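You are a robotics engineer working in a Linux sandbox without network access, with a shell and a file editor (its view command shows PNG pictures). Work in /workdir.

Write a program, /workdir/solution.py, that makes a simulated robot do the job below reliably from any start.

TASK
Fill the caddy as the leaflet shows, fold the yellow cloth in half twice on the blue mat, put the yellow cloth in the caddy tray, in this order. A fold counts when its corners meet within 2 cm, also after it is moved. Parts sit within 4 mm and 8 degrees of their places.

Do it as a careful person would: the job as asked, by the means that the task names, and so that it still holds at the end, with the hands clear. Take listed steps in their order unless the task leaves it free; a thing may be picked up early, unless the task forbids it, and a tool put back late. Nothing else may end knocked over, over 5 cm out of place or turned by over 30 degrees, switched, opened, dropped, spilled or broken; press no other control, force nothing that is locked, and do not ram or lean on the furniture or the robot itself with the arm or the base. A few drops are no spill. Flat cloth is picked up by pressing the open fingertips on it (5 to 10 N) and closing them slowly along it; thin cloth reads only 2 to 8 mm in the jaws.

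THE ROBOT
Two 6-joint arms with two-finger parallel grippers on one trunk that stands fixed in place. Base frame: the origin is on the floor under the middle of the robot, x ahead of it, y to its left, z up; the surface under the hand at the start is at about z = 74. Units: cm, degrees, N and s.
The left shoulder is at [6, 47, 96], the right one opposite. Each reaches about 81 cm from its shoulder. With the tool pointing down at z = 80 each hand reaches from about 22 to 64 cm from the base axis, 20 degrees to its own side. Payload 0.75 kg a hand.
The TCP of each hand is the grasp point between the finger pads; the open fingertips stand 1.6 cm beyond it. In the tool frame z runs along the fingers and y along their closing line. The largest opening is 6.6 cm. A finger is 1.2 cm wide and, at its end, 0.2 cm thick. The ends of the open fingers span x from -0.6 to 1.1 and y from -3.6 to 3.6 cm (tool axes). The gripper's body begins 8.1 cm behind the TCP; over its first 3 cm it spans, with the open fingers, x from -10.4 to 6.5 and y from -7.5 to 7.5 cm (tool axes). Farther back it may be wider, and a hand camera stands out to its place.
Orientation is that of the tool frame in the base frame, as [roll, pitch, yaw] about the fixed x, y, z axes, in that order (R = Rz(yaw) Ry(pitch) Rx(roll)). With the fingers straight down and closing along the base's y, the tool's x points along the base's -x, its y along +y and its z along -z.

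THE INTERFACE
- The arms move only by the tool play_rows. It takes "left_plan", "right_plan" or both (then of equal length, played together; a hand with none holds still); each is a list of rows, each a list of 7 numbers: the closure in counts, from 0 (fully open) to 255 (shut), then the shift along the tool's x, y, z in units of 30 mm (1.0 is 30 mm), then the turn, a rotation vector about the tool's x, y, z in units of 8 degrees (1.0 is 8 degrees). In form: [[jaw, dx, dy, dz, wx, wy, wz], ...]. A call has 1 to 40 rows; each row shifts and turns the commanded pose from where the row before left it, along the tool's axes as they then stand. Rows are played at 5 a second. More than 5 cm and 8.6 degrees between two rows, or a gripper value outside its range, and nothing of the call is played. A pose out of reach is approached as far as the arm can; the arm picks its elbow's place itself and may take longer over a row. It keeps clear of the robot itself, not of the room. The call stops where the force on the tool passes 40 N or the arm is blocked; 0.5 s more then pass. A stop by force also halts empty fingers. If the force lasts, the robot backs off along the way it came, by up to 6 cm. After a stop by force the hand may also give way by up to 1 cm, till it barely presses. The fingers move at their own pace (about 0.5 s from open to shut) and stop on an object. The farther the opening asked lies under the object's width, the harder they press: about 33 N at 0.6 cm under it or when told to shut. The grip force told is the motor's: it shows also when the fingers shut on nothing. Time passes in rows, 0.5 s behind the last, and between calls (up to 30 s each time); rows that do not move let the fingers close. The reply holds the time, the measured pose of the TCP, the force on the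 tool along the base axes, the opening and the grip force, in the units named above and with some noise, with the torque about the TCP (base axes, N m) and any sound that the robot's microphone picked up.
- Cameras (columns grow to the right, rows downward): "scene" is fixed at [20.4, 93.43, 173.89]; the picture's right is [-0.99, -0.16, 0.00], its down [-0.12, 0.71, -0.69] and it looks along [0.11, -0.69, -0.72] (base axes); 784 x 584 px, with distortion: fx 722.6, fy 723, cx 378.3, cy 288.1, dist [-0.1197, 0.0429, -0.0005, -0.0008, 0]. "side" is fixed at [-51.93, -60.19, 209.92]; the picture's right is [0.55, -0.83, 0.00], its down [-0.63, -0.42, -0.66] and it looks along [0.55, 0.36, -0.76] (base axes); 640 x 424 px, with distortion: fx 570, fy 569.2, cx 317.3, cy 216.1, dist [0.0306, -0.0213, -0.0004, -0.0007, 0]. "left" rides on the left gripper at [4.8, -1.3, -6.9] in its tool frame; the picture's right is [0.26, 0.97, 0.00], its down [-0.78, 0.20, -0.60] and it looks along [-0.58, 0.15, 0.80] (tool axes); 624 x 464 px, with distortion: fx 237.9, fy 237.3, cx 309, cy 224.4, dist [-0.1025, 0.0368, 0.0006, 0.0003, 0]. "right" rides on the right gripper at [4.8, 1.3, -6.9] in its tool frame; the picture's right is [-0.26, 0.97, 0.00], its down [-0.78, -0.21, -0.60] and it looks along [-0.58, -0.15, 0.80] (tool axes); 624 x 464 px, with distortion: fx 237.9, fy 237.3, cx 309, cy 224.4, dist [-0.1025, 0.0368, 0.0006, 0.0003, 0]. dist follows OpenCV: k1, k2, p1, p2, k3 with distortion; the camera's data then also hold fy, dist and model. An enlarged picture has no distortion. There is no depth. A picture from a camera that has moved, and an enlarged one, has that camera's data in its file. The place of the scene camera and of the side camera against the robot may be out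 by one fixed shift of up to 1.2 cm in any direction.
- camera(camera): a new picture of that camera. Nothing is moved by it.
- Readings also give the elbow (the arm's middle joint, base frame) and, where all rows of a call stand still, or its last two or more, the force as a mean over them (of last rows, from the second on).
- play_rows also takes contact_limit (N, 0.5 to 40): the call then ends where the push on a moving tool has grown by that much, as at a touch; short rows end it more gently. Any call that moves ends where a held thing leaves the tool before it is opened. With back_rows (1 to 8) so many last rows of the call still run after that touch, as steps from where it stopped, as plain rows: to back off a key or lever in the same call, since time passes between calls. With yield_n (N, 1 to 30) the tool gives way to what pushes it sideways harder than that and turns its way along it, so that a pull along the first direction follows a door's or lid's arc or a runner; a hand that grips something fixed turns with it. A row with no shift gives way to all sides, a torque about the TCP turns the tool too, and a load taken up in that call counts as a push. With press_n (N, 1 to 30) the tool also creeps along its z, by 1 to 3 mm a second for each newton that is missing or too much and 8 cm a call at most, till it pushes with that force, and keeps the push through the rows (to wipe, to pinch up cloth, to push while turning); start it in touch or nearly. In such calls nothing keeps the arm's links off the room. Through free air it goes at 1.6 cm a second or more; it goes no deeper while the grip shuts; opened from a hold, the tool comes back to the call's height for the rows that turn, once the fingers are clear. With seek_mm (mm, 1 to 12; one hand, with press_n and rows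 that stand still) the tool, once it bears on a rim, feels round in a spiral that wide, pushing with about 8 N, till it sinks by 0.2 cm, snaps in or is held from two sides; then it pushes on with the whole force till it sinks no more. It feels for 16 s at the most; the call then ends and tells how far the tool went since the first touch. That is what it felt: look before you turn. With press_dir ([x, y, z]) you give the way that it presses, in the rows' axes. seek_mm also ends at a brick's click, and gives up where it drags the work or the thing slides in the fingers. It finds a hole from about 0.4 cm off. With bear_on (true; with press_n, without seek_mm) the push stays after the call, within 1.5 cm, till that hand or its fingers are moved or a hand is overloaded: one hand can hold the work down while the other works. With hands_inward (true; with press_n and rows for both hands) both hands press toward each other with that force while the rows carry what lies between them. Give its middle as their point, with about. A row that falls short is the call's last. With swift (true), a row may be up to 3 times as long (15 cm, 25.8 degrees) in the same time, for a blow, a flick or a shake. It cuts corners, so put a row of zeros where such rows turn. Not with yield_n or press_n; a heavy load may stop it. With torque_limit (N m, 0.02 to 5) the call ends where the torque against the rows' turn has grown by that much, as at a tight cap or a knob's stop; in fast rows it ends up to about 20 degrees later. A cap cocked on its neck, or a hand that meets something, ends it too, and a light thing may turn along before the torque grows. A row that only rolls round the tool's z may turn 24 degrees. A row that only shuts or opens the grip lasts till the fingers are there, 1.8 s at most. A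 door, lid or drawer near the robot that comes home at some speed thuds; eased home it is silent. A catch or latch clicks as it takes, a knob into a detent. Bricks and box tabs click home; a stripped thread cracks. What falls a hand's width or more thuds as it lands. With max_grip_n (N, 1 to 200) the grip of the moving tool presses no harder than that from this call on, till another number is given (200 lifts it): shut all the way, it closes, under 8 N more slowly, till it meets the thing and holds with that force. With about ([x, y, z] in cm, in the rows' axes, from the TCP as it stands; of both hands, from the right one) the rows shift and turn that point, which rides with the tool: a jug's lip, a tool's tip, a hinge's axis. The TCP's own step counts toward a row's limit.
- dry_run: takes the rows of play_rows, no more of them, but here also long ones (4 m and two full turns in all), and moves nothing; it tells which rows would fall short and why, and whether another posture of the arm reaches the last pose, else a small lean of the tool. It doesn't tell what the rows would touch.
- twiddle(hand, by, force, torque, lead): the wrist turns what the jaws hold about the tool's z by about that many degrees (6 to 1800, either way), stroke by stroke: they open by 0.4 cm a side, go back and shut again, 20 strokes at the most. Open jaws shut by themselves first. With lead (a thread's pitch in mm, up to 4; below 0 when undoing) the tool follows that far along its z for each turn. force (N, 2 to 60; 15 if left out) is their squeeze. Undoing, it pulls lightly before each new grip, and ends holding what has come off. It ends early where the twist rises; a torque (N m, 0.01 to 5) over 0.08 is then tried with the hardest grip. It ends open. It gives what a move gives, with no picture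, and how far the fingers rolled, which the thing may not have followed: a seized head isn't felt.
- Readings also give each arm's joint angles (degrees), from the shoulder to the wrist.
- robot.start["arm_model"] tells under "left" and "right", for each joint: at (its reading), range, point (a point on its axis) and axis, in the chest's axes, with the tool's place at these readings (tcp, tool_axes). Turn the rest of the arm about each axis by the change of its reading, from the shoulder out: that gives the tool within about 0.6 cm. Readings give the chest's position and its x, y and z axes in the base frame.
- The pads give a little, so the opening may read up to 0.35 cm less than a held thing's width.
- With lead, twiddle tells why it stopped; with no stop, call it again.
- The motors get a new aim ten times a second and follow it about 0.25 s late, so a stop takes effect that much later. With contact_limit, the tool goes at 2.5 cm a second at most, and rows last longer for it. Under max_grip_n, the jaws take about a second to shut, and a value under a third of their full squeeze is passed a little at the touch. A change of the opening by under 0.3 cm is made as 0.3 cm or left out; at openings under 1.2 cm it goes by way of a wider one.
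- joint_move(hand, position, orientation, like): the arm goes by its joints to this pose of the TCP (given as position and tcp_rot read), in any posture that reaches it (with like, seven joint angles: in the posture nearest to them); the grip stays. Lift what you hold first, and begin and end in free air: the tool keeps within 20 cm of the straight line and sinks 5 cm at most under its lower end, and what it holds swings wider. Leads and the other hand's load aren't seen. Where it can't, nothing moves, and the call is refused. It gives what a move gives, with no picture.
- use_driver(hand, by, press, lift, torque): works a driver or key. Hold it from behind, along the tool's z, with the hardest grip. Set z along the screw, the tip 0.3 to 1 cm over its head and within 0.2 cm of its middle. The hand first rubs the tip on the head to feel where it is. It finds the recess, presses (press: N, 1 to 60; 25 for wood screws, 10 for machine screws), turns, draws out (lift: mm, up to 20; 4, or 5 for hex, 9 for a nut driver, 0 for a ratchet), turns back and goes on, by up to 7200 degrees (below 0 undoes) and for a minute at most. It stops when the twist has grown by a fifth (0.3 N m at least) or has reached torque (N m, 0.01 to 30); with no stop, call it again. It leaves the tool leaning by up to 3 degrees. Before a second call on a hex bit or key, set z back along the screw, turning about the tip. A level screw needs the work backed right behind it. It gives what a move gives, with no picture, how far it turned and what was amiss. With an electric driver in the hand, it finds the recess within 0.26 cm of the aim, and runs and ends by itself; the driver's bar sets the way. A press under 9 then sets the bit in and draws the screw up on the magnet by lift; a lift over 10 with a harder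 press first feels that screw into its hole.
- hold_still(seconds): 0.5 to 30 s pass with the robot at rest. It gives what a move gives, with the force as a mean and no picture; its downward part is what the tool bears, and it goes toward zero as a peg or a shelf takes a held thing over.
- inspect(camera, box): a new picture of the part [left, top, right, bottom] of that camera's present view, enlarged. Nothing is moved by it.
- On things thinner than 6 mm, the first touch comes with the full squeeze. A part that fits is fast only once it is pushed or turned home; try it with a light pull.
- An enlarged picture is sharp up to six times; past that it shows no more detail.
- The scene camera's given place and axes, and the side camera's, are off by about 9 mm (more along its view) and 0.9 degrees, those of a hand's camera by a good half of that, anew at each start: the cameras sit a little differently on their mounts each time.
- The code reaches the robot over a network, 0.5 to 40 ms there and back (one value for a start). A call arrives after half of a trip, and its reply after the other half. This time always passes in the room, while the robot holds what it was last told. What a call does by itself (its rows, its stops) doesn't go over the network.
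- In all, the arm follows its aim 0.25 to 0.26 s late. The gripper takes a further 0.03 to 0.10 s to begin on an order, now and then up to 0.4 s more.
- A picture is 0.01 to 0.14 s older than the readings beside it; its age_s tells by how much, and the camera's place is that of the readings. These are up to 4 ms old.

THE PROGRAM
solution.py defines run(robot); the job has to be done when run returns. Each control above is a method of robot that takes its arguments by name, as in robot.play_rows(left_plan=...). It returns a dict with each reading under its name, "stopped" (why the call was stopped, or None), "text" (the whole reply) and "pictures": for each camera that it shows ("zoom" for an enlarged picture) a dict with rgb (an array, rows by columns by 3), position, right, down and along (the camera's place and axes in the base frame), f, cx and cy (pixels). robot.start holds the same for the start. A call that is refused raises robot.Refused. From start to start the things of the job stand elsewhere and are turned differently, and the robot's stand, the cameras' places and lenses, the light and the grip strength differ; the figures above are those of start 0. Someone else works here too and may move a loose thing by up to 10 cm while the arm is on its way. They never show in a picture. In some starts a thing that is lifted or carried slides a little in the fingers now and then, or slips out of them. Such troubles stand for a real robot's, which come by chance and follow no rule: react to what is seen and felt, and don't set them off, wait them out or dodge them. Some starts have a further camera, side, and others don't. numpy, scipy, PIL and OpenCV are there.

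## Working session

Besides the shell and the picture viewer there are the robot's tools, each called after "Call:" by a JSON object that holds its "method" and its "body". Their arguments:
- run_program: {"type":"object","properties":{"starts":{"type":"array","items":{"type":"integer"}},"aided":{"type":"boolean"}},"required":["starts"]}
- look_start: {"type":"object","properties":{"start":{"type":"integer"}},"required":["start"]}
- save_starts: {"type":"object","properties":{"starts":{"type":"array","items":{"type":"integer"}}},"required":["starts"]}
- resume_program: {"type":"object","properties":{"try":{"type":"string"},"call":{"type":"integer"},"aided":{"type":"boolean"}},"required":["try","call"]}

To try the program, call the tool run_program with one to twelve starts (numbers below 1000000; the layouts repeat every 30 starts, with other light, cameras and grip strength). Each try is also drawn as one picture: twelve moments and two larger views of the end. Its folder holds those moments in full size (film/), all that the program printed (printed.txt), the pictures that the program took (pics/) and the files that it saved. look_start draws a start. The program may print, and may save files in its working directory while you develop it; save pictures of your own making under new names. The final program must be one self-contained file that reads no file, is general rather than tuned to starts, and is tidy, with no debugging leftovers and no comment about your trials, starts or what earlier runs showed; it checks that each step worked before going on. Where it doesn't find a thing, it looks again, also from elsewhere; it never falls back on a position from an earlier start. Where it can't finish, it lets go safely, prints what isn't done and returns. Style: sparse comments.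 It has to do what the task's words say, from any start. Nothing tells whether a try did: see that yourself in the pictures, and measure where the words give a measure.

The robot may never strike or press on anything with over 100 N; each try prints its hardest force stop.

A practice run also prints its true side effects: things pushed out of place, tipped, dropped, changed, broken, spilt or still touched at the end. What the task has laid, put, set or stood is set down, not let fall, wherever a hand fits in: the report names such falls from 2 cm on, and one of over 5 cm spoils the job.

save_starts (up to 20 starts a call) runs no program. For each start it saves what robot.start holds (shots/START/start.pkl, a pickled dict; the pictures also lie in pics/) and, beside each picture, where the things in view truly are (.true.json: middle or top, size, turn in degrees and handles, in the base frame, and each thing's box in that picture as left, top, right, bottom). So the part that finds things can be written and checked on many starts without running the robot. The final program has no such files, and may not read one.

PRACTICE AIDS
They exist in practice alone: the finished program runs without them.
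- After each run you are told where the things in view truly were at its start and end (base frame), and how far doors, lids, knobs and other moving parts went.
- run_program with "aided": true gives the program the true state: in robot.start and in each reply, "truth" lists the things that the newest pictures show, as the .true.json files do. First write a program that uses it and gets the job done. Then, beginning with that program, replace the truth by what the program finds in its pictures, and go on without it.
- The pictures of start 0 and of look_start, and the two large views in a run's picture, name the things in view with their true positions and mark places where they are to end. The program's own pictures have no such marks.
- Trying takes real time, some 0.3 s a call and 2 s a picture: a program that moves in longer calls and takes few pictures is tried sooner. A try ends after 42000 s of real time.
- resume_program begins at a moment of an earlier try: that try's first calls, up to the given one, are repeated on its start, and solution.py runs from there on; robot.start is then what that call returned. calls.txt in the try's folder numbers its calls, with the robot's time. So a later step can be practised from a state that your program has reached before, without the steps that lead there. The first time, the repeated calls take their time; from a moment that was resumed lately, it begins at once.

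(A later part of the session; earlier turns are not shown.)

```bash
cd /workdir && cat src/p6_cloth.py
```

```text
# ---------------------------------------------------------------- seeing and holding cloth

CLOTH = 29.5
CREASE = CLOTH / 2
CORNERS = CLOTH * np.array([(0, 0), (1, 0), (1, 1), (0, 1)])
TIP = 1.6

Corner = namedtuple("Corner", "point inward blunt")
# Its corners go round from the near right by the far right; tips are the rim's nearest points to them.
Outline = namedtuple("Outline", "corners tips sides yaw")


class Patch:
    """The cloth as it lies on the table, seen from above."""

    CELL = 0.15

    def __init__(self, views, near, level=MAT_TOP + 0.3, grounds=("blue", "wood")):
        spots = grid(near, 45, self.CELL)
        yellow, ground = np.zeros((2,) + spots.shape[:2], bool)
        for view in views:
            pixels = view.project(at_height(spots, level))
            yellow |= sample(view.mask("yellow"), pixels) > 0.5
            ground |= sample(sum(map(view.mask, grounds)) > 0, pixels) > 0.5
        ground = cv2.morphologyEx(np.uint8(ground), cv2.MORPH_OPEN, disc(2)) > 0
        mask = ndimage.binary_fill_holes(largest(cv2.morphologyEx(np.uint8(yellow & ~ground), cv2.MORPH_CLOSE, disc(2))))
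        self.points, self.area = spots[mask], mask.sum() * self.CELL ** 2
        if self.area < 15:
            raise Trouble("the cloth is not in view")
        columns, rows = cv2.findContours(np.uint8(mask), cv2.RETR_EXTERNAL, cv2.CHAIN_APPROX_NONE)[0][0][:, 0].T
        self.middle, self.rim = self.points.mean(0), spots[rows, columns]
        self.bare = cv2.dilate(np.uint8(ground), disc(5))[rows, columns] > 0
        self.tree = KDTree(self.points)

    def inward(self, point, radius=4):
        return unit(self.points[self.tree.query_ball_point(point, radius)].mean(0) - point)

    def corner(self, way, near=None, span=np.inf):
        """Where the rim's sides meet. Blunt tells how unlike a square corner it is: 1 is 12 degrees or 0.6 cm amiss."""
        point = self.farthest(way, near, span)
        rim = np.roll(self.rim, -norm(self.rim - point).argmin(), 0) - point
        sides = [side[np.abs(np.maximum.accumulate(norm(side)) - 3.7) < 2] for side in (rim, rim[::-1])]
        if min(map(len, sides)) < 5:
            return Corner(point, -unit(way), np.inf)
        ways = np.array([unit((norm(side) - norm(side).mean()) @ side) for side in sides])
        normals = left_of(ways)
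        vertex = np.linalg.lstsq(normals, [side.mean(0) @ n for side, n in zip(sides, normals)], rcond=None)[0]
        blunt = max(abs(np.degrees(np.arcsin(ways[0] @ ways[1]))) / 12, (norm(rim - vertex).min() - 0.2) / 0.6)
        if blunt > 1.5:
            return Corner(point, self.inward(point), blunt)
        return Corner(point + vertex, unit(ways.sum(0)), blunt)

    def farthest(self, way, near=None, span=np.inf):
        rim = self.rim if near is None else self.rim[self.bare & (norm(self.rim - near) < span)]
        if not len(rim):
            raise Trouble("the cloth's corner is not where it was")
        return rim[rim @ unit(way) > (rim @ unit(way)).max() - 0.1].mean(0)

    def outline(self, yaw):
        """The four straight sides that fit the rim."""
        yaw += wrap(cv2.minAreaRect(np.float32(self.rim))[2] - yaw, 90)
        ends, lines = [self.farthest(heading(yaw + turn)) for turn in (-135, -45, 45, 135, -135)], []
        for start, end in zip(ends, ends[1:]):
            along, aside = local(np.r_[(start + end) / 2, bearing(end - start)], self.rim).T
            side = self.rim[(np.abs(along) < 0.4 * norm(end - start)) & (aside < 4)]
            line = cv2.fitLine(np.float32([start, *side, end]), cv2.DIST_HUBER, 0.3, 0.01, 0.01)[:, 0]
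            lines.append(np.cross([*line[2:], 1], [*line[:2], 0]) * np.sign(line[:2] @ (end - start)))
        corners = np.cross(np.roll(lines, 1, 0), lines)
        corners = corners[:, :2] / np.maximum(corners[:, 2:], 0.01)
        return Outline(corners, self.nearest(corners), norm(np.roll(corners, -1, 0) - corners), yaw)

    def square(self, outline):
        """The place of the near right corner if the cloth lay open, with its near edge where it is."""
        def misfit(place):
            x, y = local(place, self.rim[::2]).T
            off = np.max([-x, x - CLOTH, -y, y - CLOTH], 0)
            return np.maximum(off, 3 * off)

        right, left = outline.corners[[0, 3]]
        yaw = bearing(left - right) - 90
        starts = [np.r_[corner, yaw] for corner in (right, left - CLOTH * unit(left - right))]
        places = [robust_fit(misfit, start, start, (2, 2, 5), 0.2)[0] for start in starts]
        return min(places, key=lambda place: np.minimum(np.abs(misfit(place)), 1).sum())

    def nearest(self, points):
        return self.rim[KDTree(self.rim).query(points)[1]]


def largest(mask):
    labels, _ = ndimage.label(mask)
    return labels == 1 + np.bincount(labels.ravel(), minlength=2)[1:].argmax()


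def lowest_corner(views, grip):
    """A point a little above the lowest one of the cloth that hangs from the grip."""
    heights = np.arange(max(grip[2] - 1.45 * CLOTH, RIM + 2), grip[2] - 0.3 * CLOTH, 0.3)
    spots = np.array([at_height(grid(grip, 13, 0.3), z) for z in heights])
    votes, fingers = np.zeros(spots.shape[:3]), np.all([view.mask("dark") for view in views], 0)
    for view in views:
        near = cv2.dilate(cv2.erode(np.uint8(view.mask("yellow")), disc(1)), disc(16))
        yellow = cv2.dilate(cv2.erode(near & view.mask("straw"), disc(1)), disc(3))
        votes += sample(np.maximum(yellow, 0.6 * fingers), view.project(spots))
    hull = spots[largest(votes > 2.5)]
    if len(hull) < 300:
        raise Trouble("the hanging cloth's lowest corner was not seen")
    tip = np.median(hull[hull[:, 2] < hull[0, 2] + 0.1], 0)
    return tip + 2.0 * unit(hull[norm(hull - tip) < 3.5].mean(0) - tip)


def fingertips(arm):
    return (arm.tool @ [0, 0, TIP, 1])[:3]


def check_hold(*arms):
    for arm in arms:
        if arm.gap < 0.035:
            raise Trouble(f"the {arm.name} hand does not hold the cloth")


def hand_cloud(arm, tool):
    matrix, wrist = pose_frame(tool), backed(tool, arm.HAND)[:3]
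    way = at_height(-arm.outward(wrist), 0.5)
    forearm = wrist + block((0, 12), (-3, 3), (-3, 3)) @ [way, at_height(left_of(way), 0), (0, 0, 1)]
    return np.concatenate([hand_points(arm.OPEN) @ matrix[:3, :3].T + matrix[:3, 3], forearm])


def dangling(arm, point, spin, lean=(0, 0)):
    """The pose with the fingertips at this point in the air, leaning farther out only where it must."""
    out = arm.outward(point)
    most = min(48 + 3 * (point[2] - TABLE), 90) - lean @ out
    for short in range(30):
        for tilt in sorted(np.arange(-40, max(most, 1), 3), key=abs):
            tool = backed(pose(point[:2] - short * out, point[2], spin, lean + tilt * out), TIP)
            if arm.stretch(tool) < 60 and arm.reaches(tool, 57.5 + norm(tool[3:5]) / 18):
                return tool
    raise Trouble(f"the {arm.name} hand cannot hold the cloth there")


def reachable(arm, tool):
    return dangling(arm, backed(tool, -TIP)[:3], tool[5], tool[3:5])


def tilted(point, spin, tilt):
    """The pose with both fingertips at this point."""
    return backed(pose(point, point[2], spin, tilt * heading(spin)), TIP)


def level(point, way, back=0):
    """The pose with level fingers that point this way, at the point or so far short of it."""
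    return backed(pose(point, point[2], way, 90 * heading(way)), back)


def rolled(point, yaw, roll=0, tilt=0):
    """The pose with the fingertips on the point and the wrist rolled to the right and tilted back."""
    axes = rot([0, 0, yaw]) @ rot([roll, 0, 0]) @ rot([0, -tilt, 0]) @ np.diag([-1, 1, -1])
    return backed(frame_pose(frame(point, axes)), TIP)


def flat_hold(arm, point, way, pitch):
    """A hand's pose on the end of a strip that runs this way, with that end turned up by the pitch."""
    splay, dive = 55 if arm.side > 0 else -45, np.interp(pitch, (0, 90, 180), (P['dive'], 0, -P['rear']))
    axes = rot([0, 0, way]) @ rot([0, pitch, 0]) @ rot([0, 0, -splay]) @ rot([0, dive, 0])
    return backed(frame_pose(frame(point, axes[:, [1, 2, 0]])), TIP)


def sweep(stops, step=3.0, wait=1):
    """Move one or both hands through their stops, keeping time with each other."""
    legs = {arm: [arm.pose, *map(arm.unwound, poses)] for arm, poses in stops.items()}
    counts = row_count(np.diff(list(legs.values()), axis=1), step).max(0)
    paths = {arm: sum(map(arm.leg, poses, poses[1:], counts), []) for arm, poses in legs.items()}
    holders = [arm for arm in paths if arm.opening == 0 and arm.gap > 0.08]
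    for _ in range(4):
        stopped = follow(paths, wait=wait)
        if not stopped and all(norm(arm.pose[:3] - path[-1][:3]) < 5 for arm, path in paths.items()):
            return
        check_hold(*holders)
        if "left the tool" not in (stopped or ""):
            mark('short', None, why=stopped, off=[arm.pose - path[-1] for arm, path in paths.items()])  # dev
            break
        done = sum(norm(np.array(path)[:, :3] - arm.pose[:3]) for arm, path in paths.items()).argmin()
        paths = {arm: path[done:] for arm, path in paths.items()}
    raise Trouble("a move was stopped")


def press(plans, force):
    """Play rows with the fingertips of one or both hands pressed down."""
    down = unit(-sum(arm.tool[2, :3] for arm in plans)).tolist()
    reply = next(iter(plans)).robot.play_rows(
        **{f"{arm.name}_plan": rows for arm, rows in plans.items()}, press_n=force, press_dir=down)
    for arm in plans:
        arm.note(reply)
    if reply["stopped"] and "left the tool" not in reply["stopped"]:
        raise Trouble("a hand was stopped on the cloth")


def stroke(arm, way, opening, count):
    """Rows that take the hand this way along the table while its jaws go to the opening."""
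    step, rows = np.r_[at_height(way, 0) @ arm.tool[:3, :3] / 3 / count, 0, 0, 0], []
    for arm.opening in np.linspace(arm.opening, opening, count + 1)[1:]:
        rows.append(arm.row(step))
    return rows + [arm.row()]


def rocking(arm, angle):
    return [arm.row((0, 0, 0, angle / 8, 0, 0)), arm.row()]


def slope(arm):
    """By how many degrees the fingertips are out of level."""
    return np.degrees(-arm.tool[2, 1] / arm.tool[2, 2])


def touch(tools, opening, force):
    for arm in tools:
        arm.opening = opening
    sweep({arm: [shifted(tool, z=1.5)] for arm, tool in tools.items()})
    for arm, tool in tools.items():
        arm.settle(shifted(tool, z=0.6), 0.2, 3, height=0.4)
    press({arm: [arm.row()] * 5 for arm in tools}, force)


def pinch(tools, openings, force=8):
    """Pinch up cloth, from ever wider openings until it holds. A narrow one takes only the top layer."""
    for opening in openings:
        touch(tools, opening, force)
        mark('pressed', next(iter(tools)), aim=np.array([backed(t, -TIP)[:2] for t in tools.values()]))  # dev
        press({arm: rocking(arm, slope(arm)) + stroke(arm, (0, 0), 0, 6) for arm in tools}, force)
        follow({arm: [shifted(arm.pose, z=z) for z in (0, 0.7, 1.4, 2.2)] for arm in tools}, wait=1)
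        mark('pinched', next(iter(tools)), opening=opening, gap=[10 * arm.gap for arm in tools])  # dev
        if all(arm.gap > 0.11 for arm in tools):
            return
    for arm in tools:
        arm.jaws(opening)
    raise Trouble("a hand does not get hold of the cloth")


def release(*arms, way=(0, 0)):
    for arm in arms:
        arm.opening = 2.5
    sweep({arm: [arm.pose] * 2 for arm in arms})
    follow({arm: [reachable(arm, shifted(arm.pose, np.multiply(way, min(z / 4, 1)), z)) for z in (2, 4, 7, 11)]
            for arm in arms})
```

```bash
cd /workdir && cat src/p7_fold.py
```

```text
# ---------------------------------------------------------------- folding

def round_edge(stops):
    """Stops (distance, elevation) from the front edge of the robot's own stand, as x from it and z over the mat."""
    return [(0, STAND_TOP - MAT_TOP) + distance * heading(180 - elevation) for distance, elevation in stops]


def bending(hang):
    """Distances and elevations from an edge that bend a cloth over it this far below the grip."""
    free = np.hypot(hang + 3, 9), 90 + bearing(np.array([hang + 3, 9]))
    return [free, *[(hang, elevation) for elevation in (90, 65, 40, 20, 40, 65, 90)], free]


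class Folding:
    """The bench is where both hands can spread the cloth: x runs away from its near right corner, y to the left."""

    def __init__(self, table):
        self.table, self.left, self.right = table, table.left, table.right
        left, right = self.left, self.right
        self.bench = self.choose_place(
            (CLOTH, CLOTH), [(right, (0, 0), 67), (right, (15, -12), 63), (right, (21, 0), 77),
                             (left, (25, 16), 70), (left, (9, 15), 58)], [(-11, 0), (-10, CLOTH)])
        self.yaw = self.bench[2]
        self.ahead, self.across = heading(self.yaw), heading(self.yaw + 90)
        self.tried, self.fresh = [], True

    def choose_place(self, size, reaches, overhangs, yaws=(-15, 22)):
        """Where a cloth of this size had best have its near right corner.

        Reaches are points that an arm must get to, each with its greatest distance from the shoulder.
        Overhangs are points that must stay in front of the robot's stand.
        """
        mat, caddy, options = self.table.mat, self.table.caddy, []
        spots = grid(mat[:2] - np.divide(size, 2), 22, 1.0).reshape(-1, 1, 2)
        for yaw in range(*yaws, 3):
            def at(points):
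                return spots + placed(np.array([0, 0, yaw]), points)

            rim = at(np.linspace(CORNERS, np.roll(CORNERS, 1, 0), 4, endpoint=False).reshape(-1, 2) * size / CLOTH)
            off_mat = outside(mat, MAT_SIZE, rim)
            beyond = np.hstack([norm(at([point]) - arm.shoulder[:2]) - most for arm, point, most in reaches])
            lacking = np.hstack([beyond, 24 - norm(rim - self.left.shoulder[:2]), STAND_FRONT - at(overhangs)[..., 0],
                                 2 - outside(caddy, CADDY_SIZE, rim), 4 - outside(caddy, CADDY_SIZE, spots),
                                 -MAT_SIZE[1] / 2 - local(mat, rim)[..., 1]])
            cost = (20 * np.maximum(lacking, 0).sum(-1) + 0.4 * np.maximum(off_mat + 2, 0).sum(-1)
                    + 0.12 * (np.maximum(beyond + 8, 0) ** 2).sum(-1))
            options.append((cost.min(), *spots[cost.argmin(), 0], yaw))
        return np.array(min(options)[1:])

    def at(self, x, y, z=0):
        return placed(self.bench, [x, y, MAT_TOP + z])

    def clear(self, arm, tool, room=2):
        """The pose, raised until the hand is clear of what stands on the table."""
        options = (shifted(tool, z=z) for z in range(16))
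        return next((t for t in options if self.table.room(arm, t, hand_points(2.5)) > room), tool)

    def stand_by(self):
        arm, rest = self.right, pose((32, -28), 97, 40)
        if norm(arm.pose[:3] - rest[:3]) > 4:
            arm.move(raised(arm.pose, CLEAR - 4), raised(shifted(arm.pose, -6 * arm.outward(arm.pose)), CLEAR))
            arm.swing(rest)

    def peer(self, arm, point, distance, turn=0):
        """Look at the point from as nearly straight above as the arm can."""
        ahead = arm.outward(point)
        point = point[:2] - 0.1 * distance * heading(bearing(ahead) + turn)
        stances = [facing(at_height(point, TABLE), distance, bearing(ahead) + turn, tilt * ahead)
                   for tilt in range(-10, 61, 5)]
        stance = next((s for s in stances if arm.reaches(s, 58)), within_reach(arm, stances[4]))
        arm.opening = arm.OPEN
        sweep({arm: [raised(arm.pose, min(stance[2], CLEAR)), self.clear(arm, stance)]}, 4)
        return look(arm)

    def close_up(self, point, way, tilt=35):
        """An enlarged picture of the point, looking this way at a slant."""
        arm, point = self.left, at_height(point, MAT_TOP + 0.5)
        arm.opening = arm.OPEN
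        stance = self.clear(arm, within_reach(arm, facing(point, 24, way, tilt * heading(way))))
        sweep({arm: [raised(arm.pose, stance[2]), stance]}, 4)
        return magnify(look(arm), point, 6)

    def find_cloth(self, near, distance=44):
        self.stand_by()
        views, patch = [], None
        for turn, elsewhere in ((0, (14, 14)), (50, (14, -10)), (-50, (14, 38)), (0, None)):
            views.append(self.peer(self.left, near, distance, turn))
            try:
                patch = Patch(views, near)
            except Trouble:
                near = elsewhere and self.at(*elsewhere)
                continue
            if patch.bare.mean() > 0.97:
                break
            near = (patch.middle + patch.rim[~patch.bare].mean(0)) / 2
        if patch is None:
            raise Trouble("the cloth was not found")
        return patch

    def pinches(self, arm, point, ridges, count=1):
        """The best poses with both fingertips on the point, closing about square to a ridge, with their cost."""
        options = [((turn / 10) ** 2 + (tilt / 40) ** 2 + (heading(ridge) @ arm.outward(point) < -0.3), ridge + turn, tilt)
                   for ridge in ridges for turn in range(-40, 41, 8) for tilt in range(-44, 49, 4)]
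        for room in (1, -0.3):
            found = []
            for cost, yaw, tilt in sorted(options):
                tool = tilted(at_height(point, MAT_TOP), yaw, tilt)
                if (len(found) < count and arm.stretch(tool) < 60 and arm.reaches(tool, 57.5 + abs(tilt) / 18)
                        and min(self.table.room(arm, shifted(tool, z=z), hand_points(5)) for z in (0, 6)) > room):
                    found.append((cost, tool))
            if found:
                return found
        raise Trouble(f"the {arm.name} hand does not reach the cloth")

    def pinch_pair(self, aims):
        """For each arm's point and ridge, a pose that leaves room for the other hand."""
        right, left = self.right, self.left
        first, second = (self.pinches(arm, *aims[arm], 60) for arm in (right, left))
        trees = [KDTree(hand_cloud(right, tool)) for _, tool in first]
        clouds = [np.concatenate([hand_cloud(left, shifted(tool, z=z)) for z in (0, 4, 8)]) for _, tool in second]
        for _, i, j in sorted((a[0] + b[0], i, j) for i, a in enumerate(first) for j, b in enumerate(second)):
            if trees[i].query(clouds[j], distance_upper_bound=2.5)[0].min() > 2.5:
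                return {right: first[i][1], left: second[j][1]}
        raise Trouble("there is no room for both hands")

    def reaching(self, arm, point, spin, tilt):
        """The pose with the fingertips on the point and about this tilt, or None."""
        tools = (tilted(at_height(point, MAT_TOP), spin, t) for t in sorted(range(5, 49, 2), key=lambda t: abs(t - tilt)))
        return next((t for t in tools if arm.reaches(t, 59.5) and self.table.room(arm, t, hand_points(4.5)) > 0.3), None)

    def approach(self, tools):
        """Bring the hands over these poses, the left one first."""
        left, right = self.left, self.right
        if left in tools:
            sweep({left: [raised(left.pose, TABLE + 8), shifted(tools[left], z=7)]}, 4, wait=0)
        else:
            park(left)
        if right in tools:
            right.swing(shifted(tools[right], -8 * right.outward(tools[right]), 13))
            sweep({right: [shifted(tools[right], z=7)]}, wait=0)

    def carry(self, span, *stops, step=4.5, leans=(15, 15), over=None):
        """Move both hands, this far apart, through stops (x, z) over the bench or another place."""
        left, right = self.left, self.right
        over = np.r_[self.at(0, min((CLOTH - span) / 2, 3))[:2], self.yaw] if over is None else over
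        paths = {right: [], left: []}
        for (x, z), place in zip(stops, np.broadcast_to(over, (len(stops), 3))):
            across = heading(place[2] + 90)
            tool = self.clear(right, dangling(right, placed(place, [x, 0, MAT_TOP + z]), place[2] + 90, leans[0] * across), 1)
            paths[right].append(tool)
            paths[left].append(dangling(left, backed(shifted(tool, span * across), -TIP)[:3], place[2] - 90, -leans[1] * across))
        sweep(paths, step)

    def over_stand(self, span, *stops, **options):
        self.carry(span, *round_edge(stops), over=np.array([STAND_FRONT, -span / 2, 0]), **options)

    def straighten(self, span, hang, **options):
        """A hanging edge keeps the curl of lying and would tuck under. Bending it over an edge takes that out."""
        self.over_stand(span, *bending(hang), **options)

    def put_down(self):
        """Lay whatever the hands hold on the mat and draw them back."""
        holders = [arm for arm in (self.right, self.left) if arm.opening == 0]
        if self.right not in holders:
            self.stand_by()
        elif self.left not in holders:
            park(self.left)
        span = min(norm(fingertips(self.left) - fingertips(self.right)) - 1, 24) if len(holders) == 2 else 12
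        if holders:
            high = max(fingertips(arm)[2] for arm in holders) - MAT_TOP
            stops = (18, max(high, 16)), (28, max(high - 8, 16)), (24, min(high, 25)), (12, 11), (1, 3)
            try:
                sweep({arm: [self.clear(arm, dangling(arm, self.at(x, 3 + span * (arm is self.left), z),
                                                      self.yaw - 60 * arm.side)) for x, z in stops]
                       for arm in holders}, 4.5)
            finally:
                release(*holders)
            self.stand_by()

    def take_rim(self, patch):
        """The left hand pinches the cloth where it sticks out farthest."""
        left, rim = self.left, patch.rim[::3]
        cost = (sum(norm(rim - spot) < 4 for spot in self.tried[-2:]) + ~patch.bare[::3] - norm(rim - patch.middle) / 50
                + 3 * (outside(self.table.caddy, CADDY_SIZE, rim) < 6) + 3 * (norm(rim - left.shoulder[:2]) > 66)
                + 3 * (rim[:, 0] < STAND_FRONT + 10) + 2 * (outside(self.table.mat, MAT_SIZE, rim) > 3))
        spot = rim[cost.argmin()]
        self.tried.append(spot)
        inward = patch.inward(spot)
        tool = self.pinches(left, spot + 3.5 * inward, bearing(inward) + np.arange(0, 360, 90))[0][1]
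        sweep({left: [shifted(tool, z=12)]}, 4, wait=0)
        pinch({left: tool}, (3.5, 4.5, 6))

    def find_tip(self, holder, taker, near, way, back, heights):
        views = []
        for turn, z in zip((18, -18, 0), heights):
            around = way - turn * taker.side
            aim = around + 8 * taker.side
            tool = pose(near[:2] - back * heading(around), z + 0.17 * back, aim, 80 * heading(aim))
            taker.swing(self.clear(taker, tool))
            views.append(look(taker))
        return lowest_corner(views, fingertips(holder))

    def take_tip(self, holder, taker):
        """One hand lets the cloth hang and the other takes its lowest corner. Gives the length between them."""
        def aloft(arm, y):
            point = np.array([38.0, y * arm.side, 126.0])
            return dangling(arm, point, bearing(arm.outward(point)))

        if taker.opening == 0:
            sweep({holder: [aloft(holder, 7)], taker: [aloft(taker, 7)]}, 4, wait=0)
            taker.jaws(taker.OPEN)
            sweep({taker: [aloft(taker, 24)]}, 4, wait=0)
        else:
            sweep({holder: [dangling(holder, fingertips(holder) + [0, 0, 28], holder.pose[5]), aloft(holder, 7)]},
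                  4, wait=0)
        top = backed(aloft(holder, 7), -TIP)[:3]
        way = bearing(taker.outward(top)) - 42 * taker.side
        taker.opening = taker.OPEN
        tip = self.find_tip(holder, taker, top, way, 21, (95, 92, 89))
        mark('length', None, length=norm(tip - top))  # dev
        turn = wrap(way + 180 - bearing(tip - top))
        turn -= np.clip(turn, -40, 40)
        goal = top + [0, 0, 95 - tip[2]]
        if goal[2] < 110:
            raise Trouble("the cloth hangs in a bundle")
        sweep({holder: [dangling(holder, goal, holder.pose[5] + turn)]}, wait=2)
        grasp = self.find_tip(holder, taker, goal + rot([0, 0, turn]) @ (tip - top), way, 13, (94.5, 93, 91))
        mark('tip', None, tip=grasp)  # dev
        if not 88 < grasp[2] < goal[2] - 13 or not taker.reaches(level(grasp, way), 60):
            raise Trouble("the hanging corner is out of reach")
        sweep({taker: [level(grasp, way, 7), level(grasp, way, -0.5)]}, 2)
        taker.settle(level(grasp, way, -0.5), 0.4, 2, height=0.3)
        taker.jaws(0, rows=4)
        mark('caught', taker, gap=10 * taker.gap)  # dev
        return norm(fingertips(holder) - grasp)

    def take_diagonal(self):
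        """Pass the cloth from hand to hand until they hold opposite corners."""
        holder, taker = self.left, self.right
        for count in range(5):
            length = self.take_tip(holder, taker)
            if count and length > 1.12 * CLOTH:
                return length
            holder, taker = taker, holder
        raise Trouble("the cloth does not hang open")

    def lay_triangle(self, span):
        """Draw the two free corners open over an edge, and lay them down one on the other."""
        self.over_stand(span - 6, (30, 120))
        self.over_stand(span, (19, 115), (17, 60), (28, 12))
        mark('combed')  # dev
        self.over_stand(span, (33, 60), (31, 100))
        self.carry(span, (27, 26), (20, 20), (4, 5), (1, 3), over=np.r_[self.at(0, 2)[:2], self.yaw])
        release(self.left)

    def open_triangle(self):
        """The left hand takes only the upper of the two corners and turns it up like a page."""
        left, anchor = self.left, fingertips(self.right)
        patch = Patch([self.peer(left, self.at(15, 19), 36)], self.at(14, 14))
        apex = patch.rim[patch.rim @ self.ahead > (patch.rim @ self.ahead).max() - 4]
        spot = apex.mean(0) - P['apex'] * self.ahead
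        mark('trail', left, spot=spot, wide=np.ptp(apex @ self.across), far=norm(spot - anchor[:2]))  # dev
        if np.ptp(apex @ self.across) > 16 or norm(spot - anchor[:2]) < CLOTH - 11:
            raise Trouble("no corner trails behind")
        tool = self.pinches(left, spot, [self.yaw + P['ridge']])[0][1]
        sweep({left: [shifted(tool, z=12)]}, 4, wait=0)
        pinch({left: tool}, (2.8, 3.1, 3.4, 3.8, 4.2))
        edge = fingertips(left) - anchor
        sweep({left: [dangling(left, anchor + rot(at_height(-angle * self.across, 0)) @ edge, tool[5])
                      for angle in (30, 60, 90)]})
        mark('paged', left)  # dev

    def spread(self, hang):
        """Hang the cloth from both hands and draw it away over the mat, so that its free corners lie near."""
        span = min(norm(fingertips(self.left) - fingertips(self.right)), CLOTH - 5)
        sweep({arm: [dangling(arm, at_height(fingertips(arm), 91), arm.pose[5])] for arm in (self.left, self.right)},
              4, wait=0)
        self.carry(span - 1, (8, hang + 5))
        self.straighten(span, hang - 7)
        self.carry(span, (-4, hang + 5))
        mark('hung')  # dev
        self.carry(span, (-3, hang + 2), (4, hang - 2), (12, hang - 9), (hang - 5, 7), (hang, 2))
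        release(self.left, self.right, way=3 * self.ahead)

    def turn_over(self, outline):
        """Pinch up the near edge and spread the cloth anew. What was tucked under then lies on top."""
        spots = {}
        for arm, corner, tip in zip((self.right, self.left), outline.corners[[0, 3]], outline.tips[[0, 3]]):
            corner = tip + min(norm(corner - tip), 1.5) * unit(corner - tip)
            spots[arm] = placed(np.r_[corner, outline.yaw], [P['hem'], -P['side'] * arm.side])
        tools = self.pinch_pair({arm: (spot, [outline.yaw - 90 * arm.side]) for arm, spot in spots.items()})
        self.approach(tools)
        pinch(tools, (P['open'], 5))
        self.spread(CLOTH - P['hem'] - 1.8)

    def smooth(self, corner, tip, diagonal):
        """One fingertip holds the cloth while the other strokes it out, from its tip to the corner's place."""
        way, options = unit(unit(corner - tip) + diagonal), []
        spot = corner - max(2.2 * norm(corner - tip) + 1.4, 6.3) * way
        for arm in (self.left, self.right):
            with suppress(Trouble):
                cost, tool = self.pinches(arm, spot + 3.3 * way, bearing(way) + np.array([90, -90]))[0]
                options.append((cost + 3 * (arm is self.right), arm, tool))
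        if options:
            _, arm, tool = min(options, key=first)
            side = np.sign(pose_frame(tool)[:2, 1] @ way)
            way = side * unit(pose_frame(tool)[:2, 1])
            tools = {arm: shifted(tool, -2.6 * way)}
            self.approach(tools)
            touch(tools, 1.3, 4)
            press({arm: rocking(arm, slope(arm) - 3 * side) + stroke(arm, 2.6 * way, arm.OPEN, 6)
                   + rocking(arm, 4.5 * side)}, 4)
            arm.move(shifted(arm.pose, z=4))

    def smooth_corners(self, patch):
        """Stroke out the corners for as long as that helps. Gives the cloth, its place and how far it is from flat."""
        before = np.full(4, 5.5)
        while True:
            place = patch.square(patch.outline(self.yaw))
            corners = placed(place, CORNERS)
            tips = patch.nearest(corners)
            lacks = norm(corners - tips)
            off = np.abs(outside(np.r_[corners.mean(0), place[2]], CLOTH, patch.rim))
            mark('seen', None, lacks=lacks, off=np.percentile(off, (30, 98)), place=place, area=patch.area / 8.7)  # dev
            worst = np.argmax(lacks * (lacks < before - 0.3))
            if not P['lack'] < lacks[worst] < before[worst] - 0.3 or np.percentile(off, 30) > 0.5:
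                return patch, place, max(*lacks, np.percentile(off, 98))
            before[worst] = lacks[worst]
            self.smooth(corners[worst], tips[worst], unit(corners[worst] - corners.mean(0)))
            patch = self.find_cloth(placed(place, [12, 14]))

    def pass_crease(self, place, outline):
        """The left hand pinches the middle line's right end and passes it on. Gives the cloth's new place."""
        left, right = self.left, self.right
        way, across = place[2] + 90, heading(place[2] + 90)
        spot = placed(place, [CREASE, 5.5])
        options = ((shift, tilted(at_height(spot - (2.6 + shift) * across, MAT_TOP + 3.7), way, tilt))
                   for shift in range(12) for tilt in range(40, 61, 5))
        shift, grip = next(((s, t) for s, t in options if right.reaches(t, 59)), (None, None))
        tools = {left: self.reaching(left, spot, way - 180, 6)}
        if grip is None or tools[left] is None:
            raise Trouble("the hands do not reach the cloth")
        self.approach(tools)
        pinch(tools, [4.5])
        offer = tilted(at_height(spot - shift * across, MAT_TOP + 5), way - 180, 35)
        sweep({left: [shifted(tools[left], z=5), offer]}, 1.5)
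        grip[:3] += left.pose[:3] - offer[:3]
        right.opening = 5
        right.swing(shifted(grip, -9 * across, 10))
        sweep({right: [shifted(grip, -3 * across, 4), grip]}, 1.5)
        right.settle(grip, 0.25, 3, height=0.3)
        right.jaws(0, rows=4)
        mark('passed', right, gap=[10 * right.gap, 10 * left.gap], shift=shift, tilt=norm(grip[3:5]))  # dev
        check_hold(right)
        left.jaws(2.5)
        sweep({left: [backed(left.pose, 8)], right: [self.clear(right, shifted(grip, z=-2), 0.8)]}, 2)
        near = placed(place, [CREASE - 2, CLOTH - 8 - shift])
        patch = Patch([self.peer(left, near, 34)], near)
        moved = np.mean([patch.farthest(heading(way + turn)) for turn in (-45, 45)] - outline.tips[2:], 0)
        mark('edge', None, moved=moved)  # dev
        return place + [*moved, 0]

    def first_fold(self, patch):
        """Lift the cloth by both ends of its middle line, so that its halves hang together, and lay them on the mat."""
        arms = right, left = self.right, self.left
        outline = patch.outline(self.yaw)
        place = patch.square(outline)
        tools = {right: self.reaching(right, placed(place, [P['crease'], 2.7]), place[2] + 90, 45)}
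        if tools[right] is None:
            tools, place = {}, self.pass_crease(place, outline)
        tools[left] = self.reaching(left, placed(place, [P['crease'], CLOTH - 3]), place[2] - 90, 9)
        if tools[left] is None:
            raise Trouble("the left hand does not reach the cloth")
        self.approach(tools)
        pinch(tools, [4.5])
        sweep({arm: [shifted(arm.pose, z=MAT_TOP + 15 - fingertips(arm)[2])] for arm in arms}, 2)
        span, leans = CLOTH - 5.9, [norm(arm.pose[3:5]) for arm in arms]
        mark('hung1', None, span=norm(fingertips(left) - fingertips(right)), leans=leans)  # dev
        self.straighten(span, 7.5, leans=leans)
        self.carry(span, (-8, 16), (-5, 13), (1, 10), (8, 4.5), (12, 2), (15, 1.5), step=3, leans=leans)
        check_hold(left, right)
        mark('lay1', None)  # dev
        return span, leans

    def take_end(self, span, leans):
        """Draw the strip onto the stand until only two corners stick out over its edge, and take these by their faces.

        The right hand keeps the crease at that end. Gives the distance between the hands.
        """
        left, right = self.left, self.right
        sweep({arm: [reachable(arm, shifted(arm.pose, z=z)) for z in (6, 16)] for arm in (right, left)}, 2)
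        corner = np.array([STAND_FRONT + P['over'], 7, 45])
        start, end = np.array([STAND_FRONT, 2, 0]), np.r_[placed(corner, [-12.8, 3]), 45]
        self.carry(span, (9, 20), (0, 16.5), leans=leans, over=start)
        self.carry(span, (0, 15), (0, 13.5), (0, 12.3), (0, 11), step=2, leans=leans, over=np.linspace(start, end, 5)[1:])
        release(left)
        near = placed(corner, [-5, 13])
        patch = Patch([self.peer(left, near, 42)], near, STAND_TOP + 0.5, ["dark"])
        corners = [patch.corner(heading(way)) for way in (0, 90, 180)]
        tip, far_tip, far_end = (corner.point for corner in corners)
        mark('strip', None, sizes=[norm(far_tip - far_end), norm(far_tip - tip)], blunt=[c.blunt for c in corners], tip=tip, far=far_tip)  # dev
        tool = flat_hold(left, np.array([STAND_FRONT + P['edge'], tip[1], STAND_TOP + 0.6]), -45, 180)
        left.opening = 5
        tool[:3] -= left.opening / 2 * pose_frame(tool)[:3, 1]
        low = shifted(tool, z=-P['under'])
        sweep({left: [shifted(tool, (5, 2), 6), shifted(low, (4.5, 1)), low]}, 2)
        left.settle(low, 0.25, 3, height=0.4)
        mark('under', left)  # dev
        sweep({left: [tool]}, 1)
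        mark('before', left, room=self.table.room(left, low, hand_points(6)))  # dev
        step, rows = (0, left.opening / 60, 0, 0, 0, 0), []
        for left.opening in np.linspace(left.opening, 0, 11)[1:]:
            rows.append(left.row(step))
        left.play(rows + [left.row()] * 2)
        mark('shut', left, gap=10 * left.gap)  # dev
        check_hold(left, right)
        return norm(fingertips(left) - fingertips(right))

    def carry_end(self, place, width, stops, step=2.5):
        """Move the strip's end through stops (x, z, pitch) along its open edge."""
        paths = {self.right: [], self.left: []}
        for x, z, pitch in stops:
            point = placed(place, [x, 0.2 - P['grip'] - width, MAT_TOP + z])
            for arm, path in paths.items():
                path.append(self.clear(arm, reachable(arm, flat_hold(arm, point, place[2], pitch)), 0.5))
                point = backed(shifted(path[-1], (width - 0.2) * heading(place[2] + 90)), -TIP)[:3]
        sweep(paths, step)
        check_hold(*paths)

    def second_fold(self, width):
        """Hang the strip by its end, lay half of it on the mat and bring the held corners down on the free ones."""
        left, right, hang = self.left, self.right, CLOTH - 2.3
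        edge = np.array([STAND_FRONT, 8, 0])
        self.carry_end(edge, width, [(-5, 15, 150), (-6, 26, 110), (-3, 38, 90), (9, 38, 90)], 3)
        mark('up', left)  # dev
        self.carry_end(edge, width, [(*stop, 90) for stop in round_edge(bending(hang - 7))], 4.5)
        square = self.choose_place((CLOTH / 2,) * 2, [(right, (18, 1), 74)], [(-11, 0), (-6, 15)], (-42, -11))
        place = np.r_[placed(square, [0, CLOTH / 2]), square[2]]
        self.goal = square  # dev
        self.carry_end(place, width, [(-3, hang + 4, 90)])
        mark('hung2', None)  # dev
        self.carry_end(place, width, [(-2, hang + 2, 90), (4, hang - 2, 100), (12, hang - 9, 105), (18, 14, 100), (12, 13.5, 70)])
        corner = Patch([look(left)], place).corner(heading(place[2] + 135), place[:2], 8)
        turn = wrap(bearing(corner.inward) + 45 - place[2])
        mark('laid', None, corner=corner.point, off=local(place, corner.point), blunt=corner.blunt, turn=turn)  # dev
        if corner.blunt > P['blunt']:
            raise Trouble("the strip's free end does not lie flat")
        target = np.r_[corner.point, place[2] + 0.7 * np.clip(turn, -20, 20)]
        self.carry_end(target, width, [(8, 11, 50), (4.5, 7.5, 30)], 2)
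        mark('over', left)  # dev
        self.carry_end(target, width, [(P['short'], 4, 10), (P['short'], 1.5, 0)], 2)
        mark('down', left)  # dev
        left.opening = right.opening = 1.5
        sweep({arm: [arm.pose] * 2 for arm in (left, right)})
        sweep({arm: [shifted(arm.pose, -2.5 * unit(arm.pose[3:5]), z) for z in (1, 9)] for arm in (left, right)}, 1.5)
        self.stand_by()
        near = placed(target, [7, -7])
        outline = Patch([self.peer(left, near, 26)], near, MAT_TOP + 0.5).outline(target[2])
        mark('square', None, sides=outline.sides, lack=norm(outline.tips - outline.corners), yaw=outline.yaw, target=target)  # dev
        if np.abs(outline.sides - CLOTH / 2).max() > P['square']:
            raise Trouble("the second fold is not even")
        return np.r_[outline.corners.mean(0), outline.yaw]

    def store(self, square):
        """Pinch the folded cloth at its closed corner and draw it low over the wall, so that it trails into the tray."""
        right, caddy = self.right, self.table.caddy
        tray, spot = placed(caddy, [0, TRAY_ROW]), placed(square, (CLOTH / 4 - P['deep']) * np.array([1, -1]))
        tools = {right: self.pinches(right, spot, [square[2] + 135])[0][1]}
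        self.approach(tools)
        pinch(tools, (6, 6.6))
        way = tray + 7 * heading(bearing(tray - spot) - 8) - spot
        askew, stops = wrap(bearing(way) - square[2] + 45), []
        for share, z in ((0, 4), (0.12, 6), (0.3, 6), (0.5, 5), (0.7, 3.5), (0.85, 2.3), (1, 1.2)):
            trailing = 2 * np.degrees(np.arctan(np.tan(np.radians(askew / 2)) * np.exp(-share * norm(way) / 12)))
            stops.append(self.clear(right, dangling(right, at_height(spot + share * way, TABLE + z),
                                                    tools[right][5] + askew - trailing, (1 - share) * tools[right][3:5]), 0.5))
        sweep({right: stops}, 1.5)
        check_hold(right)
        release(right)
        patch = Patch([self.peer(right, tray, 26)], tray, FLOOR + 0.7)
        over = outside(np.r_[tray, caddy[2]], TRAY_SIZE, patch.rim).max()
        mark('stored', None, over=over, area=patch.area, blunt=patch.corner(-way).blunt)  # dev
        if over > 0.5 or not 0.2 < patch.area / CLOTH ** 2 < 0.28:
            raise Trouble("the cloth does not lie folded in the tray")
        self.stand_by()

    def take_back(self):
        """Lift the cloth out of the tray and lay it on the mat."""
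        right, tray = self.right, placed(self.table.caddy, [0, TRAY_ROW])
        park(self.left)
        patch = Patch([self.peer(right, tray, 26)], tray, FLOOR + 0.7)
        spot = placed(self.table.caddy, np.clip(local(self.table.caddy, patch.middle) - 4, (-6, -8), (6, 0)))
        tool = shifted(self.pinches(right, spot, [bearing(right.outward(spot))])[0][1], z=0.7)
        sweep({right: [shifted(tool, z=10)]}, 4, wait=0)
        pinch({right: tool}, (3.4, 4.5, 6))
        sweep({right: [dangling(right, at_height(placed(self.table.caddy, [u, -7]), TABLE + z), tool[5])
                       for u, z in ((-7, 12), (-14, 22))]})

    def lay_flat(self):
        """Open the cloth until its near half lies quite flat. Gives the place of its near right corner."""
        patch = self.find_cloth(self.at(13, 14)[:2])
        if patch.area < 0.7 * CLOTH ** 2 or not self.fresh:
            self.take_rim(patch)
            self.lay_triangle(self.take_diagonal() - 1)
            self.open_triangle()
            self.spread(CLOTH - 3.3)
            patch = self.find_cloth(self.at(11, 14)[:2])
        for count in range(5):
            mark('spread' if count == 0 else 'turned', None, area=patch.area / 8.7)  # dev
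            patch, place, amiss = self.smooth_corners(patch)
            mark('smoothed', None, amiss=amiss, place=place)  # dev
            if amiss < P['flat']:
                return place
            outline = patch.outline(self.yaw)
            if patch.area < 0.55 * CLOTH ** 2 or norm(outline.tips[0] - outline.tips[3]) < 18:
                break
            self.fresh = False
            self.turn_over(outline)
            self.fresh = True
            patch = self.find_cloth(self.at(11, 14)[:2])
        raise Trouble("the cloth does not lie flat")

    def fold_and_store(self):
        strip = self.first_fold(self.lay_flat())
        self.store(self.second_fold(strip))
```

```bash
cd /workdir && cat dev/fake.py && cat dev/cy.py dev/y1.py dev/hook.py dev/rs.py /tmp/x.py; cat src/p4b_table.py
```

```text
# kinematic dry run of the folding on all layouts
exec(open('/workdir/dev/rc.py').read().split("if __name__")[0])
TRUTH={}
V=len(sys.argv)==2
S=dict(poly=None,tag='',log={},F=None,place=[])
def put(a,t): a.joints=a.joints_for(t); a.reading=a.chain(a.joints)
def worst(k,v):
    d=S['log'].setdefault(S['tag'],{}); d[k]=min(d.get(k,99),v)
def follow(paths,wait=0,**o):
    F=S['F']; ends=[norm(np.subtract(*[backed(paths[a][-1] if k and a in paths else a.pose,-TIP)[:3] for a in (F.left,F.right)])) for k in (0,1)]
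    for i in range(len(next(iter(paths.values())))):
        for a,p in paths.items():
            t=p[i]; j=a.joints_for(t); n=a.name[0].upper()
            worst(n+'far',60.7-a.stretch(t)); worst(n+'near',a.stretch(t)-20); worst(n+'lim',min(173-abs(j[3]),173-abs(j[5]),124-j[4])); worst(n+'up',69-j[1]); V and j[1]>70 and print(S['tag'],n,t.round(),j[1].round()); worst(n+'jump',60-np.abs(j-a.joints).max())
            worst(n+'room',F.table.room(a,t,hand_points(a.opening))+.3); put(a,t)
        if F.left.opening==0==F.right.opening: worst('span',max(ends)+.5-norm(fingertips(F.left)-fingertips(F.right)))
        if norm(F.left.pose[:3]-F.right.pose[:3])<35 and (i%2==0): worst('hands',KDTree(hand_cloud(F.left,F.left.pose)).query(hand_cloud(F.right,F.right.pose)[120:])[0].min()-1)
def play(a,rows,**o): a.gap=.25 if a.opening==0 else a.opening; return {'stopped':None}
Arm.play=play
def press(plans,force):
    for a in plans: play(a,[])
class FV:
    def project(s,p): return (p[...,:2]+[0,60])*5
    def mask(s,n):
        m=cv2.fillPoly(np.zeros((700,500),np.uint8),[np.int32(s.project(S['poly']))],1)>0
        return m if n=='yellow' else ~m
def look(a): return FV()
def mark(tag,arm=None,**k):
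    if tag not in('pressed','pinched'): S['tag']=tag
    if tag=='lay1': rect(np.array([21.5,7,135]),29.5,14.75)
def rect(p,x,y): S['poly']=placed(p,[(0,0),(x,0),(x,y),(0,y)])
cp=Folding.choose_place
def choose_place(s,size,*a):
    p=cp(s,size,*a); rect(p+S['err'],*size); S['place'].append('%d,%d,%d/%.0f'%(*p,outside(s.table.mat,MAT_SIZE,placed(p,[(0,0),(size[0],0),size,(0,size[1])])).max())); return p
Folding.choose_place=choose_place
exec([l for l in open('/workdir/dev/cy.py') if l.startswith('CHOICES')][0]); P.update({k:v[0] for k,v in CHOICES.items()}); P.update(even=9,blunt=99,square=99)
if __name__=='__main__':
  for n in map(int,sys.argv[1:]) if len(sys.argv)>1 else range(30):
    S.update(log={},place=[],tag='flip',err=np.zeros(3)); F,L,R=layout(n); S['F']=F; why=''
    try:
        p=F.find_cloth(F.at(11,14)[:2]); S['log']={}; F.turn_over(p.outline(F.yaw)); p=F.find_cloth(F.at(11,14)[:2]); S['tag']='f1'
        F.store(F.second_fold(F.take_end(*F.first_fold(p))))
    except Trouble as e: why='!%s %s'%(S['tag'],e) if S['tag']!='stored' else ''
    print(n,*S['place'],*['%s:%s%.1f'%(t,k,v) for t,d in S['log'].items() for k,v in d.items() if v<0],why,flush=True)
import traceback
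SHOTS = {'hung', 'hung1', 'hung2', 'combed', 'fail', 'short'}
LIMIT = 4200
CHOICES = dict(apex=[2], ridge=[-135], hem=[3.1], side=[2.5], open=[4], lack=[.9], flat=[1.0], deep=[2.2], even=[2.5], blunt=[4], square=[4], crease=[14.6], over=[5], edge=[0.6], under=[4], grip=[2.2], dive=[40], rear=[24], short=[2.5])
def cycles(F):
    rng = np.random.default_rng(); LOG['state']['bench'] = F.bench; t0 = time.time(); quick = 0
    while time.time() - t0 < LIMIT and quick < 4:
        CYCLE[0] += 1; t1 = NOW[0]
        P.update({k: v[rng.integers(len(v))] for k, v in CHOICES.items()})
        try:
            F.fold_and_store()
        except Trouble as e: mark('fail', None, why=str(e))
        except Exception: mark('fail', None, why=traceback.format_exc()[-400:])
        try:
            if any(m['tag'] == 'stored' for m in LOG['marks'][-2:]): F.take_back()
            F.put_down()
        except Exception as e: mark('fail', None, why='putdown ' + repr(e))
        for a in (F.left, F.right): a.untangle()
        quick = quick + 1 if NOW[0] - t1 < 40 else 0; dump()
def go(F, L, R): cycles(F)
import traceback
def run(robot):
    robot = Spy(robot); L, R = Arm(robot, 'left'), Arm(robot, 'right'); ROBOT[:] = robot, L, R
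    rng = np.random.default_rng(); out = []
    try:
        s = survey_table(robot, L, R); table = Table(s)
        LOG['state'] = dict(L=L.error, R=R.error, mat=s.mat, caddy=s.caddy, bal=(L.balance, R.balance))
        try: Filling(table).fill()
        except Exception as e:
            print(traceback.format_exc()[-300:])
            for a in (L, R): a.jaws(6.6); a.move(raised(a.pose, 95))
        LOG['state']['caddy_end'] = table.caddy; note_('FILLED')
        cycles(Folding(table))
    except Exception: print(traceback.format_exc()[-600:])
    finally: dump(); print('t', NOW[0], round(time.time() - T0))

import pickle, time
np.set_printoptions(precision=2, suppress=True, linewidth=200)
LOG = dict(views=[], ev=[]); T0 = time.time(); TRUTH = {}; LAST = {}; NCALL = [0]; NOW = [0]
def note_(*a):
    with open('log.txt', 'a') as f: print('[%d %.0f %.0f]' % (NCALL[0], NOW[0], time.time() - T0), *a, file=f)
def dump(): pickle.dump(LOG, open('log.pkl', 'wb'))
class Spy:
    def __init__(s, robot):
        s.r = robot; s.start = robot.start; s.Refused = robot.Refused; s.take(robot.start)
        LOG['start'] = {k: v for k, v in robot.start.items() if k != 'pictures'}
    def take(s, r):
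        LAST.update({a: b for a, b in r.items() if a.startswith(('left_', 'right_'))})
        NOW[0] = r.get('time', NOW[0]) or 0
        for t in r.get('truth') or []: TRUTH[t['name']] = dict(t, at=NCALL[0])
    def __getattr__(s, k):
        def f(**kw):
            r = getattr(s.r, k)(**kw); NCALL[0] += 1; s.take(r)
            if r.get('stopped'): note_('STOP', k, r['stopped'])
            if k == 'play_rows':
                x = [l for l in r['text'].split('\n') if not l.startswith(('left_', 'right_', 'time', 'chest'))]
                if any(w in ' '.join(x) for w in ('short', 'not ', 'reach', 'limit')): note_('TEXT', ' | '.join(x)[:400])
            for name, pic in (r.get('pictures') or {}).items():
                LOG['views'].append(dict(call=NCALL[0], cam=kw.get('camera'), pic={a: b for a, b in pic.items() if a != 'rgb'},
                    reply=dict(LAST, truth=r.get('truth'))))
            return r
        return f
def shot(robot, tag, cam='scene'):
    robot.camera(camera=cam); t = TRUTH['yellow cloth']; LOG['views'][-1]['tag'] = tag
    note_('SHOT', tag, t['at'] == NCALL[0], t['own_corners'], t['lies_open'], t['top_z'], {k: v for k, v in t.items() if k not in ('name', 'centre', 'corners', 'top_z', 'own_corners', 'lies_open', 'box', 'at')})
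ROBOT = []; LOG['marks'] = []; CYCLE = [0]; P = {}
def mark(tag, arm=None, **kw):
    if arm is not None: look(arm)
    t = TRUTH.get('yellow cloth') or {}
    if arm is not None and t and t['at'] != NCALL[0] or tag in SHOTS: ROBOT[0].camera(camera='scene'); t = TRUTH.get('yellow cloth') or {}
    LOG['views'][-1]['tag'] = '%d %s' % (CYCLE[0], tag)
    LOG['marks'].append(dict(kw, tag=tag, cycle=CYCLE[0], call=NCALL[0], t=NOW[0], view=len(LOG['views']) - 1, P=dict(P), arm=arm and arm.name,
        c=np.array(t.get('own_corners', np.zeros((4, 3)))), open=t.get('lies_open'), top=t.get('top_z'), fresh=t.get('at') == NCALL[0],
        **{a.name: dict(tool=a.tool, gap=float(a.gap), force=a.force) for a in ROBOT[1:]}))
    note_('MARK', tag, *['%.2f' % a.gap for a in ROBOT[1:]], kw)
SHOTS = set()
def where(item):
    t = TRUTH.get(item.name) or {}
    return np.r_[t.get('centre', [0, 0, 0]), t.get('tilt', 0)]
import traceback
def setup(robot):
    robot, L, R, mat, caddy = restore(robot); ROBOT[:] = robot, L, R
    T = Table.__new__(Table); T.left, T.right, T.mat, T.caddy, T.places = L, R, mat, caddy, {}
    T.places = {i: T.well(i) for i in ITEMS}
    for a in (L, R): a.opening = 0.0 if a.gap < 1 else float(a.gap)
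    return Folding(T), L, R
def run(robot):
    try: go(*setup(robot))
    except Trouble as e: print(e)
    except Exception: print(traceback.format_exc()[-500:])
    finally: dump(); print('t', NOW[0], round(time.time() - T0))
SHOTS |= {'before','raised','up','over','down'}
def go(F, L, R):
    P.update({k:v[0] for k,v in CHOICES.items()})
    F.second_fold(np.r_[32.62, 15.32, bearing(np.array([57.29-32.62,31.25-15.32]))-90])


# ---------------------------------------------------------------- room for the hands

def block(*spans):
    ticks = [np.linspace(low, high, int((high - low) / 1.7) + 2) for low, high in spans]
    return np.stack(np.meshgrid(*ticks), -1).reshape(-1, 3)


HAND_BODY = np.concatenate([block((-1.9, 2.4), (-7.5, 7.5), (-9.8, -7)), block((3, 6.7), (-2.4, 2.4), (-9.3, -7)),
                            block((-3.6, 2.5), (-3, 3), (-22, -10)), block((-10.6, -4), (-2.4, 2.4), (-14, -9.7))])


def hand_points(opening):
    fingers = [(x * min(0.6 + 0.42 * d, 2.8), side * (opening / 2 + y * np.clip(0.55 * d - 0.2, 0.2, 2.5)), 1.6 - d)
               for d in np.arange(0, 8.5, 0.9) for x in (-1, 0, 1) for y in (0, 1) for side in (-1, 1)]
    return np.concatenate([fingers, HAND_BODY])


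def backed(tool, distance):
    return np.r_[tool[:3] - distance * pose_frame(tool)[:3, 2], tool[3:]]


def local(place, points):
    return placed(np.array([0, 0, -place[2]]), np.asarray(points)[..., :2] - place[:2])


def outside(place, size, points):
    """How far the points lie outside a rectangle; negative inside it."""
    return (np.abs(local(place, points)) - size / 2).max(-1)


class Table:
    """Where things stand, and how much room they leave a hand."""

    def __init__(self, survey):
        self.left, self.right = survey.arms
        self.mat, self.caddy, self.places = survey.mat, survey.caddy, {}
        for item in ITEMS:
            spots = self.ground(self.caddy, 42)
            sure, place = find_standing(survey.views, item, spots[spots[:, 2] == TABLE])
            if sure > 0.35:
                self.places[item] = place

    def well(self, item):
        return Place(placed(self.caddy, [item.well, WELL_ROW, FLOOR]), UP)

    def move_caddy(self, caddy):
        seated = [item for item, place in self.places.items() if norm(place.foot - self.well(item).foot) < 0.1]
        self.caddy = caddy
        self.places.update({item: self.well(item) for item in seated})

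    def ground(self, near, span):
        """Spots on the table and in the tray."""
        spots = grid(near, span, 0.4).reshape(-1, 2)
        within = outside(self.caddy, CADDY_SIZE, spots) < 0
        free = ~within | (local(self.caddy, spots)[:, 1] < WELL_ROW - 3)
        return at_height(spots, np.where(within, FLOOR, TABLE))[free & (spots[:, 0] > STAND_FRONT) | ~free.any()]

    def room(self, arm, tool, hand, item=None):
        """Least distance from these points of the hand, and from the forearm, to all but the item."""
        matrix = pose_frame(tool)
        wrist = backed(tool, arm.HAND)[:3]
        forearm = wrist - at_height(np.outer(range(0, 25, 3), arm.outward(wrist)), 4)
        points = np.concatenate([hand @ matrix[:3, :3].T + matrix[:3, 3], forearm])
        xy, z = points[:, :2], points[:, 2]
        back, off = local(self.caddy, xy)[:, 1], outside(self.caddy, CADDY_SIZE, xy)
        top = np.where(norm(points - tool[:3]) > 6, z - TABLE, np.inf)
        stand = np.maximum(xy[:, 0] - STAND_FRONT - 1, z - STAND_TOP)
        leaflet = np.maximum(19 + 0.5 * (z - TABLE) - back, z - 101)
        walls = np.maximum(np.abs(off + 0.25) - 0.25, z - WALL_TOP)
        wells = np.max([off, WELL_ROW - 3 - back, z - RIM], 0) + 0.7
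        items = []
        for other, (foot, axis) in self.places.items():
            aside, along = norm(np.cross(points - foot, axis)), (points - foot) @ axis
            items += [np.max([aside - width / 2, along - height, -along], 0) for width, height
                      in ((other.width, other.shoulder), (other.cap_width, other.height)) if other is not item]
        return np.min([top, stand, leaflet, walls, wells, *items])
```

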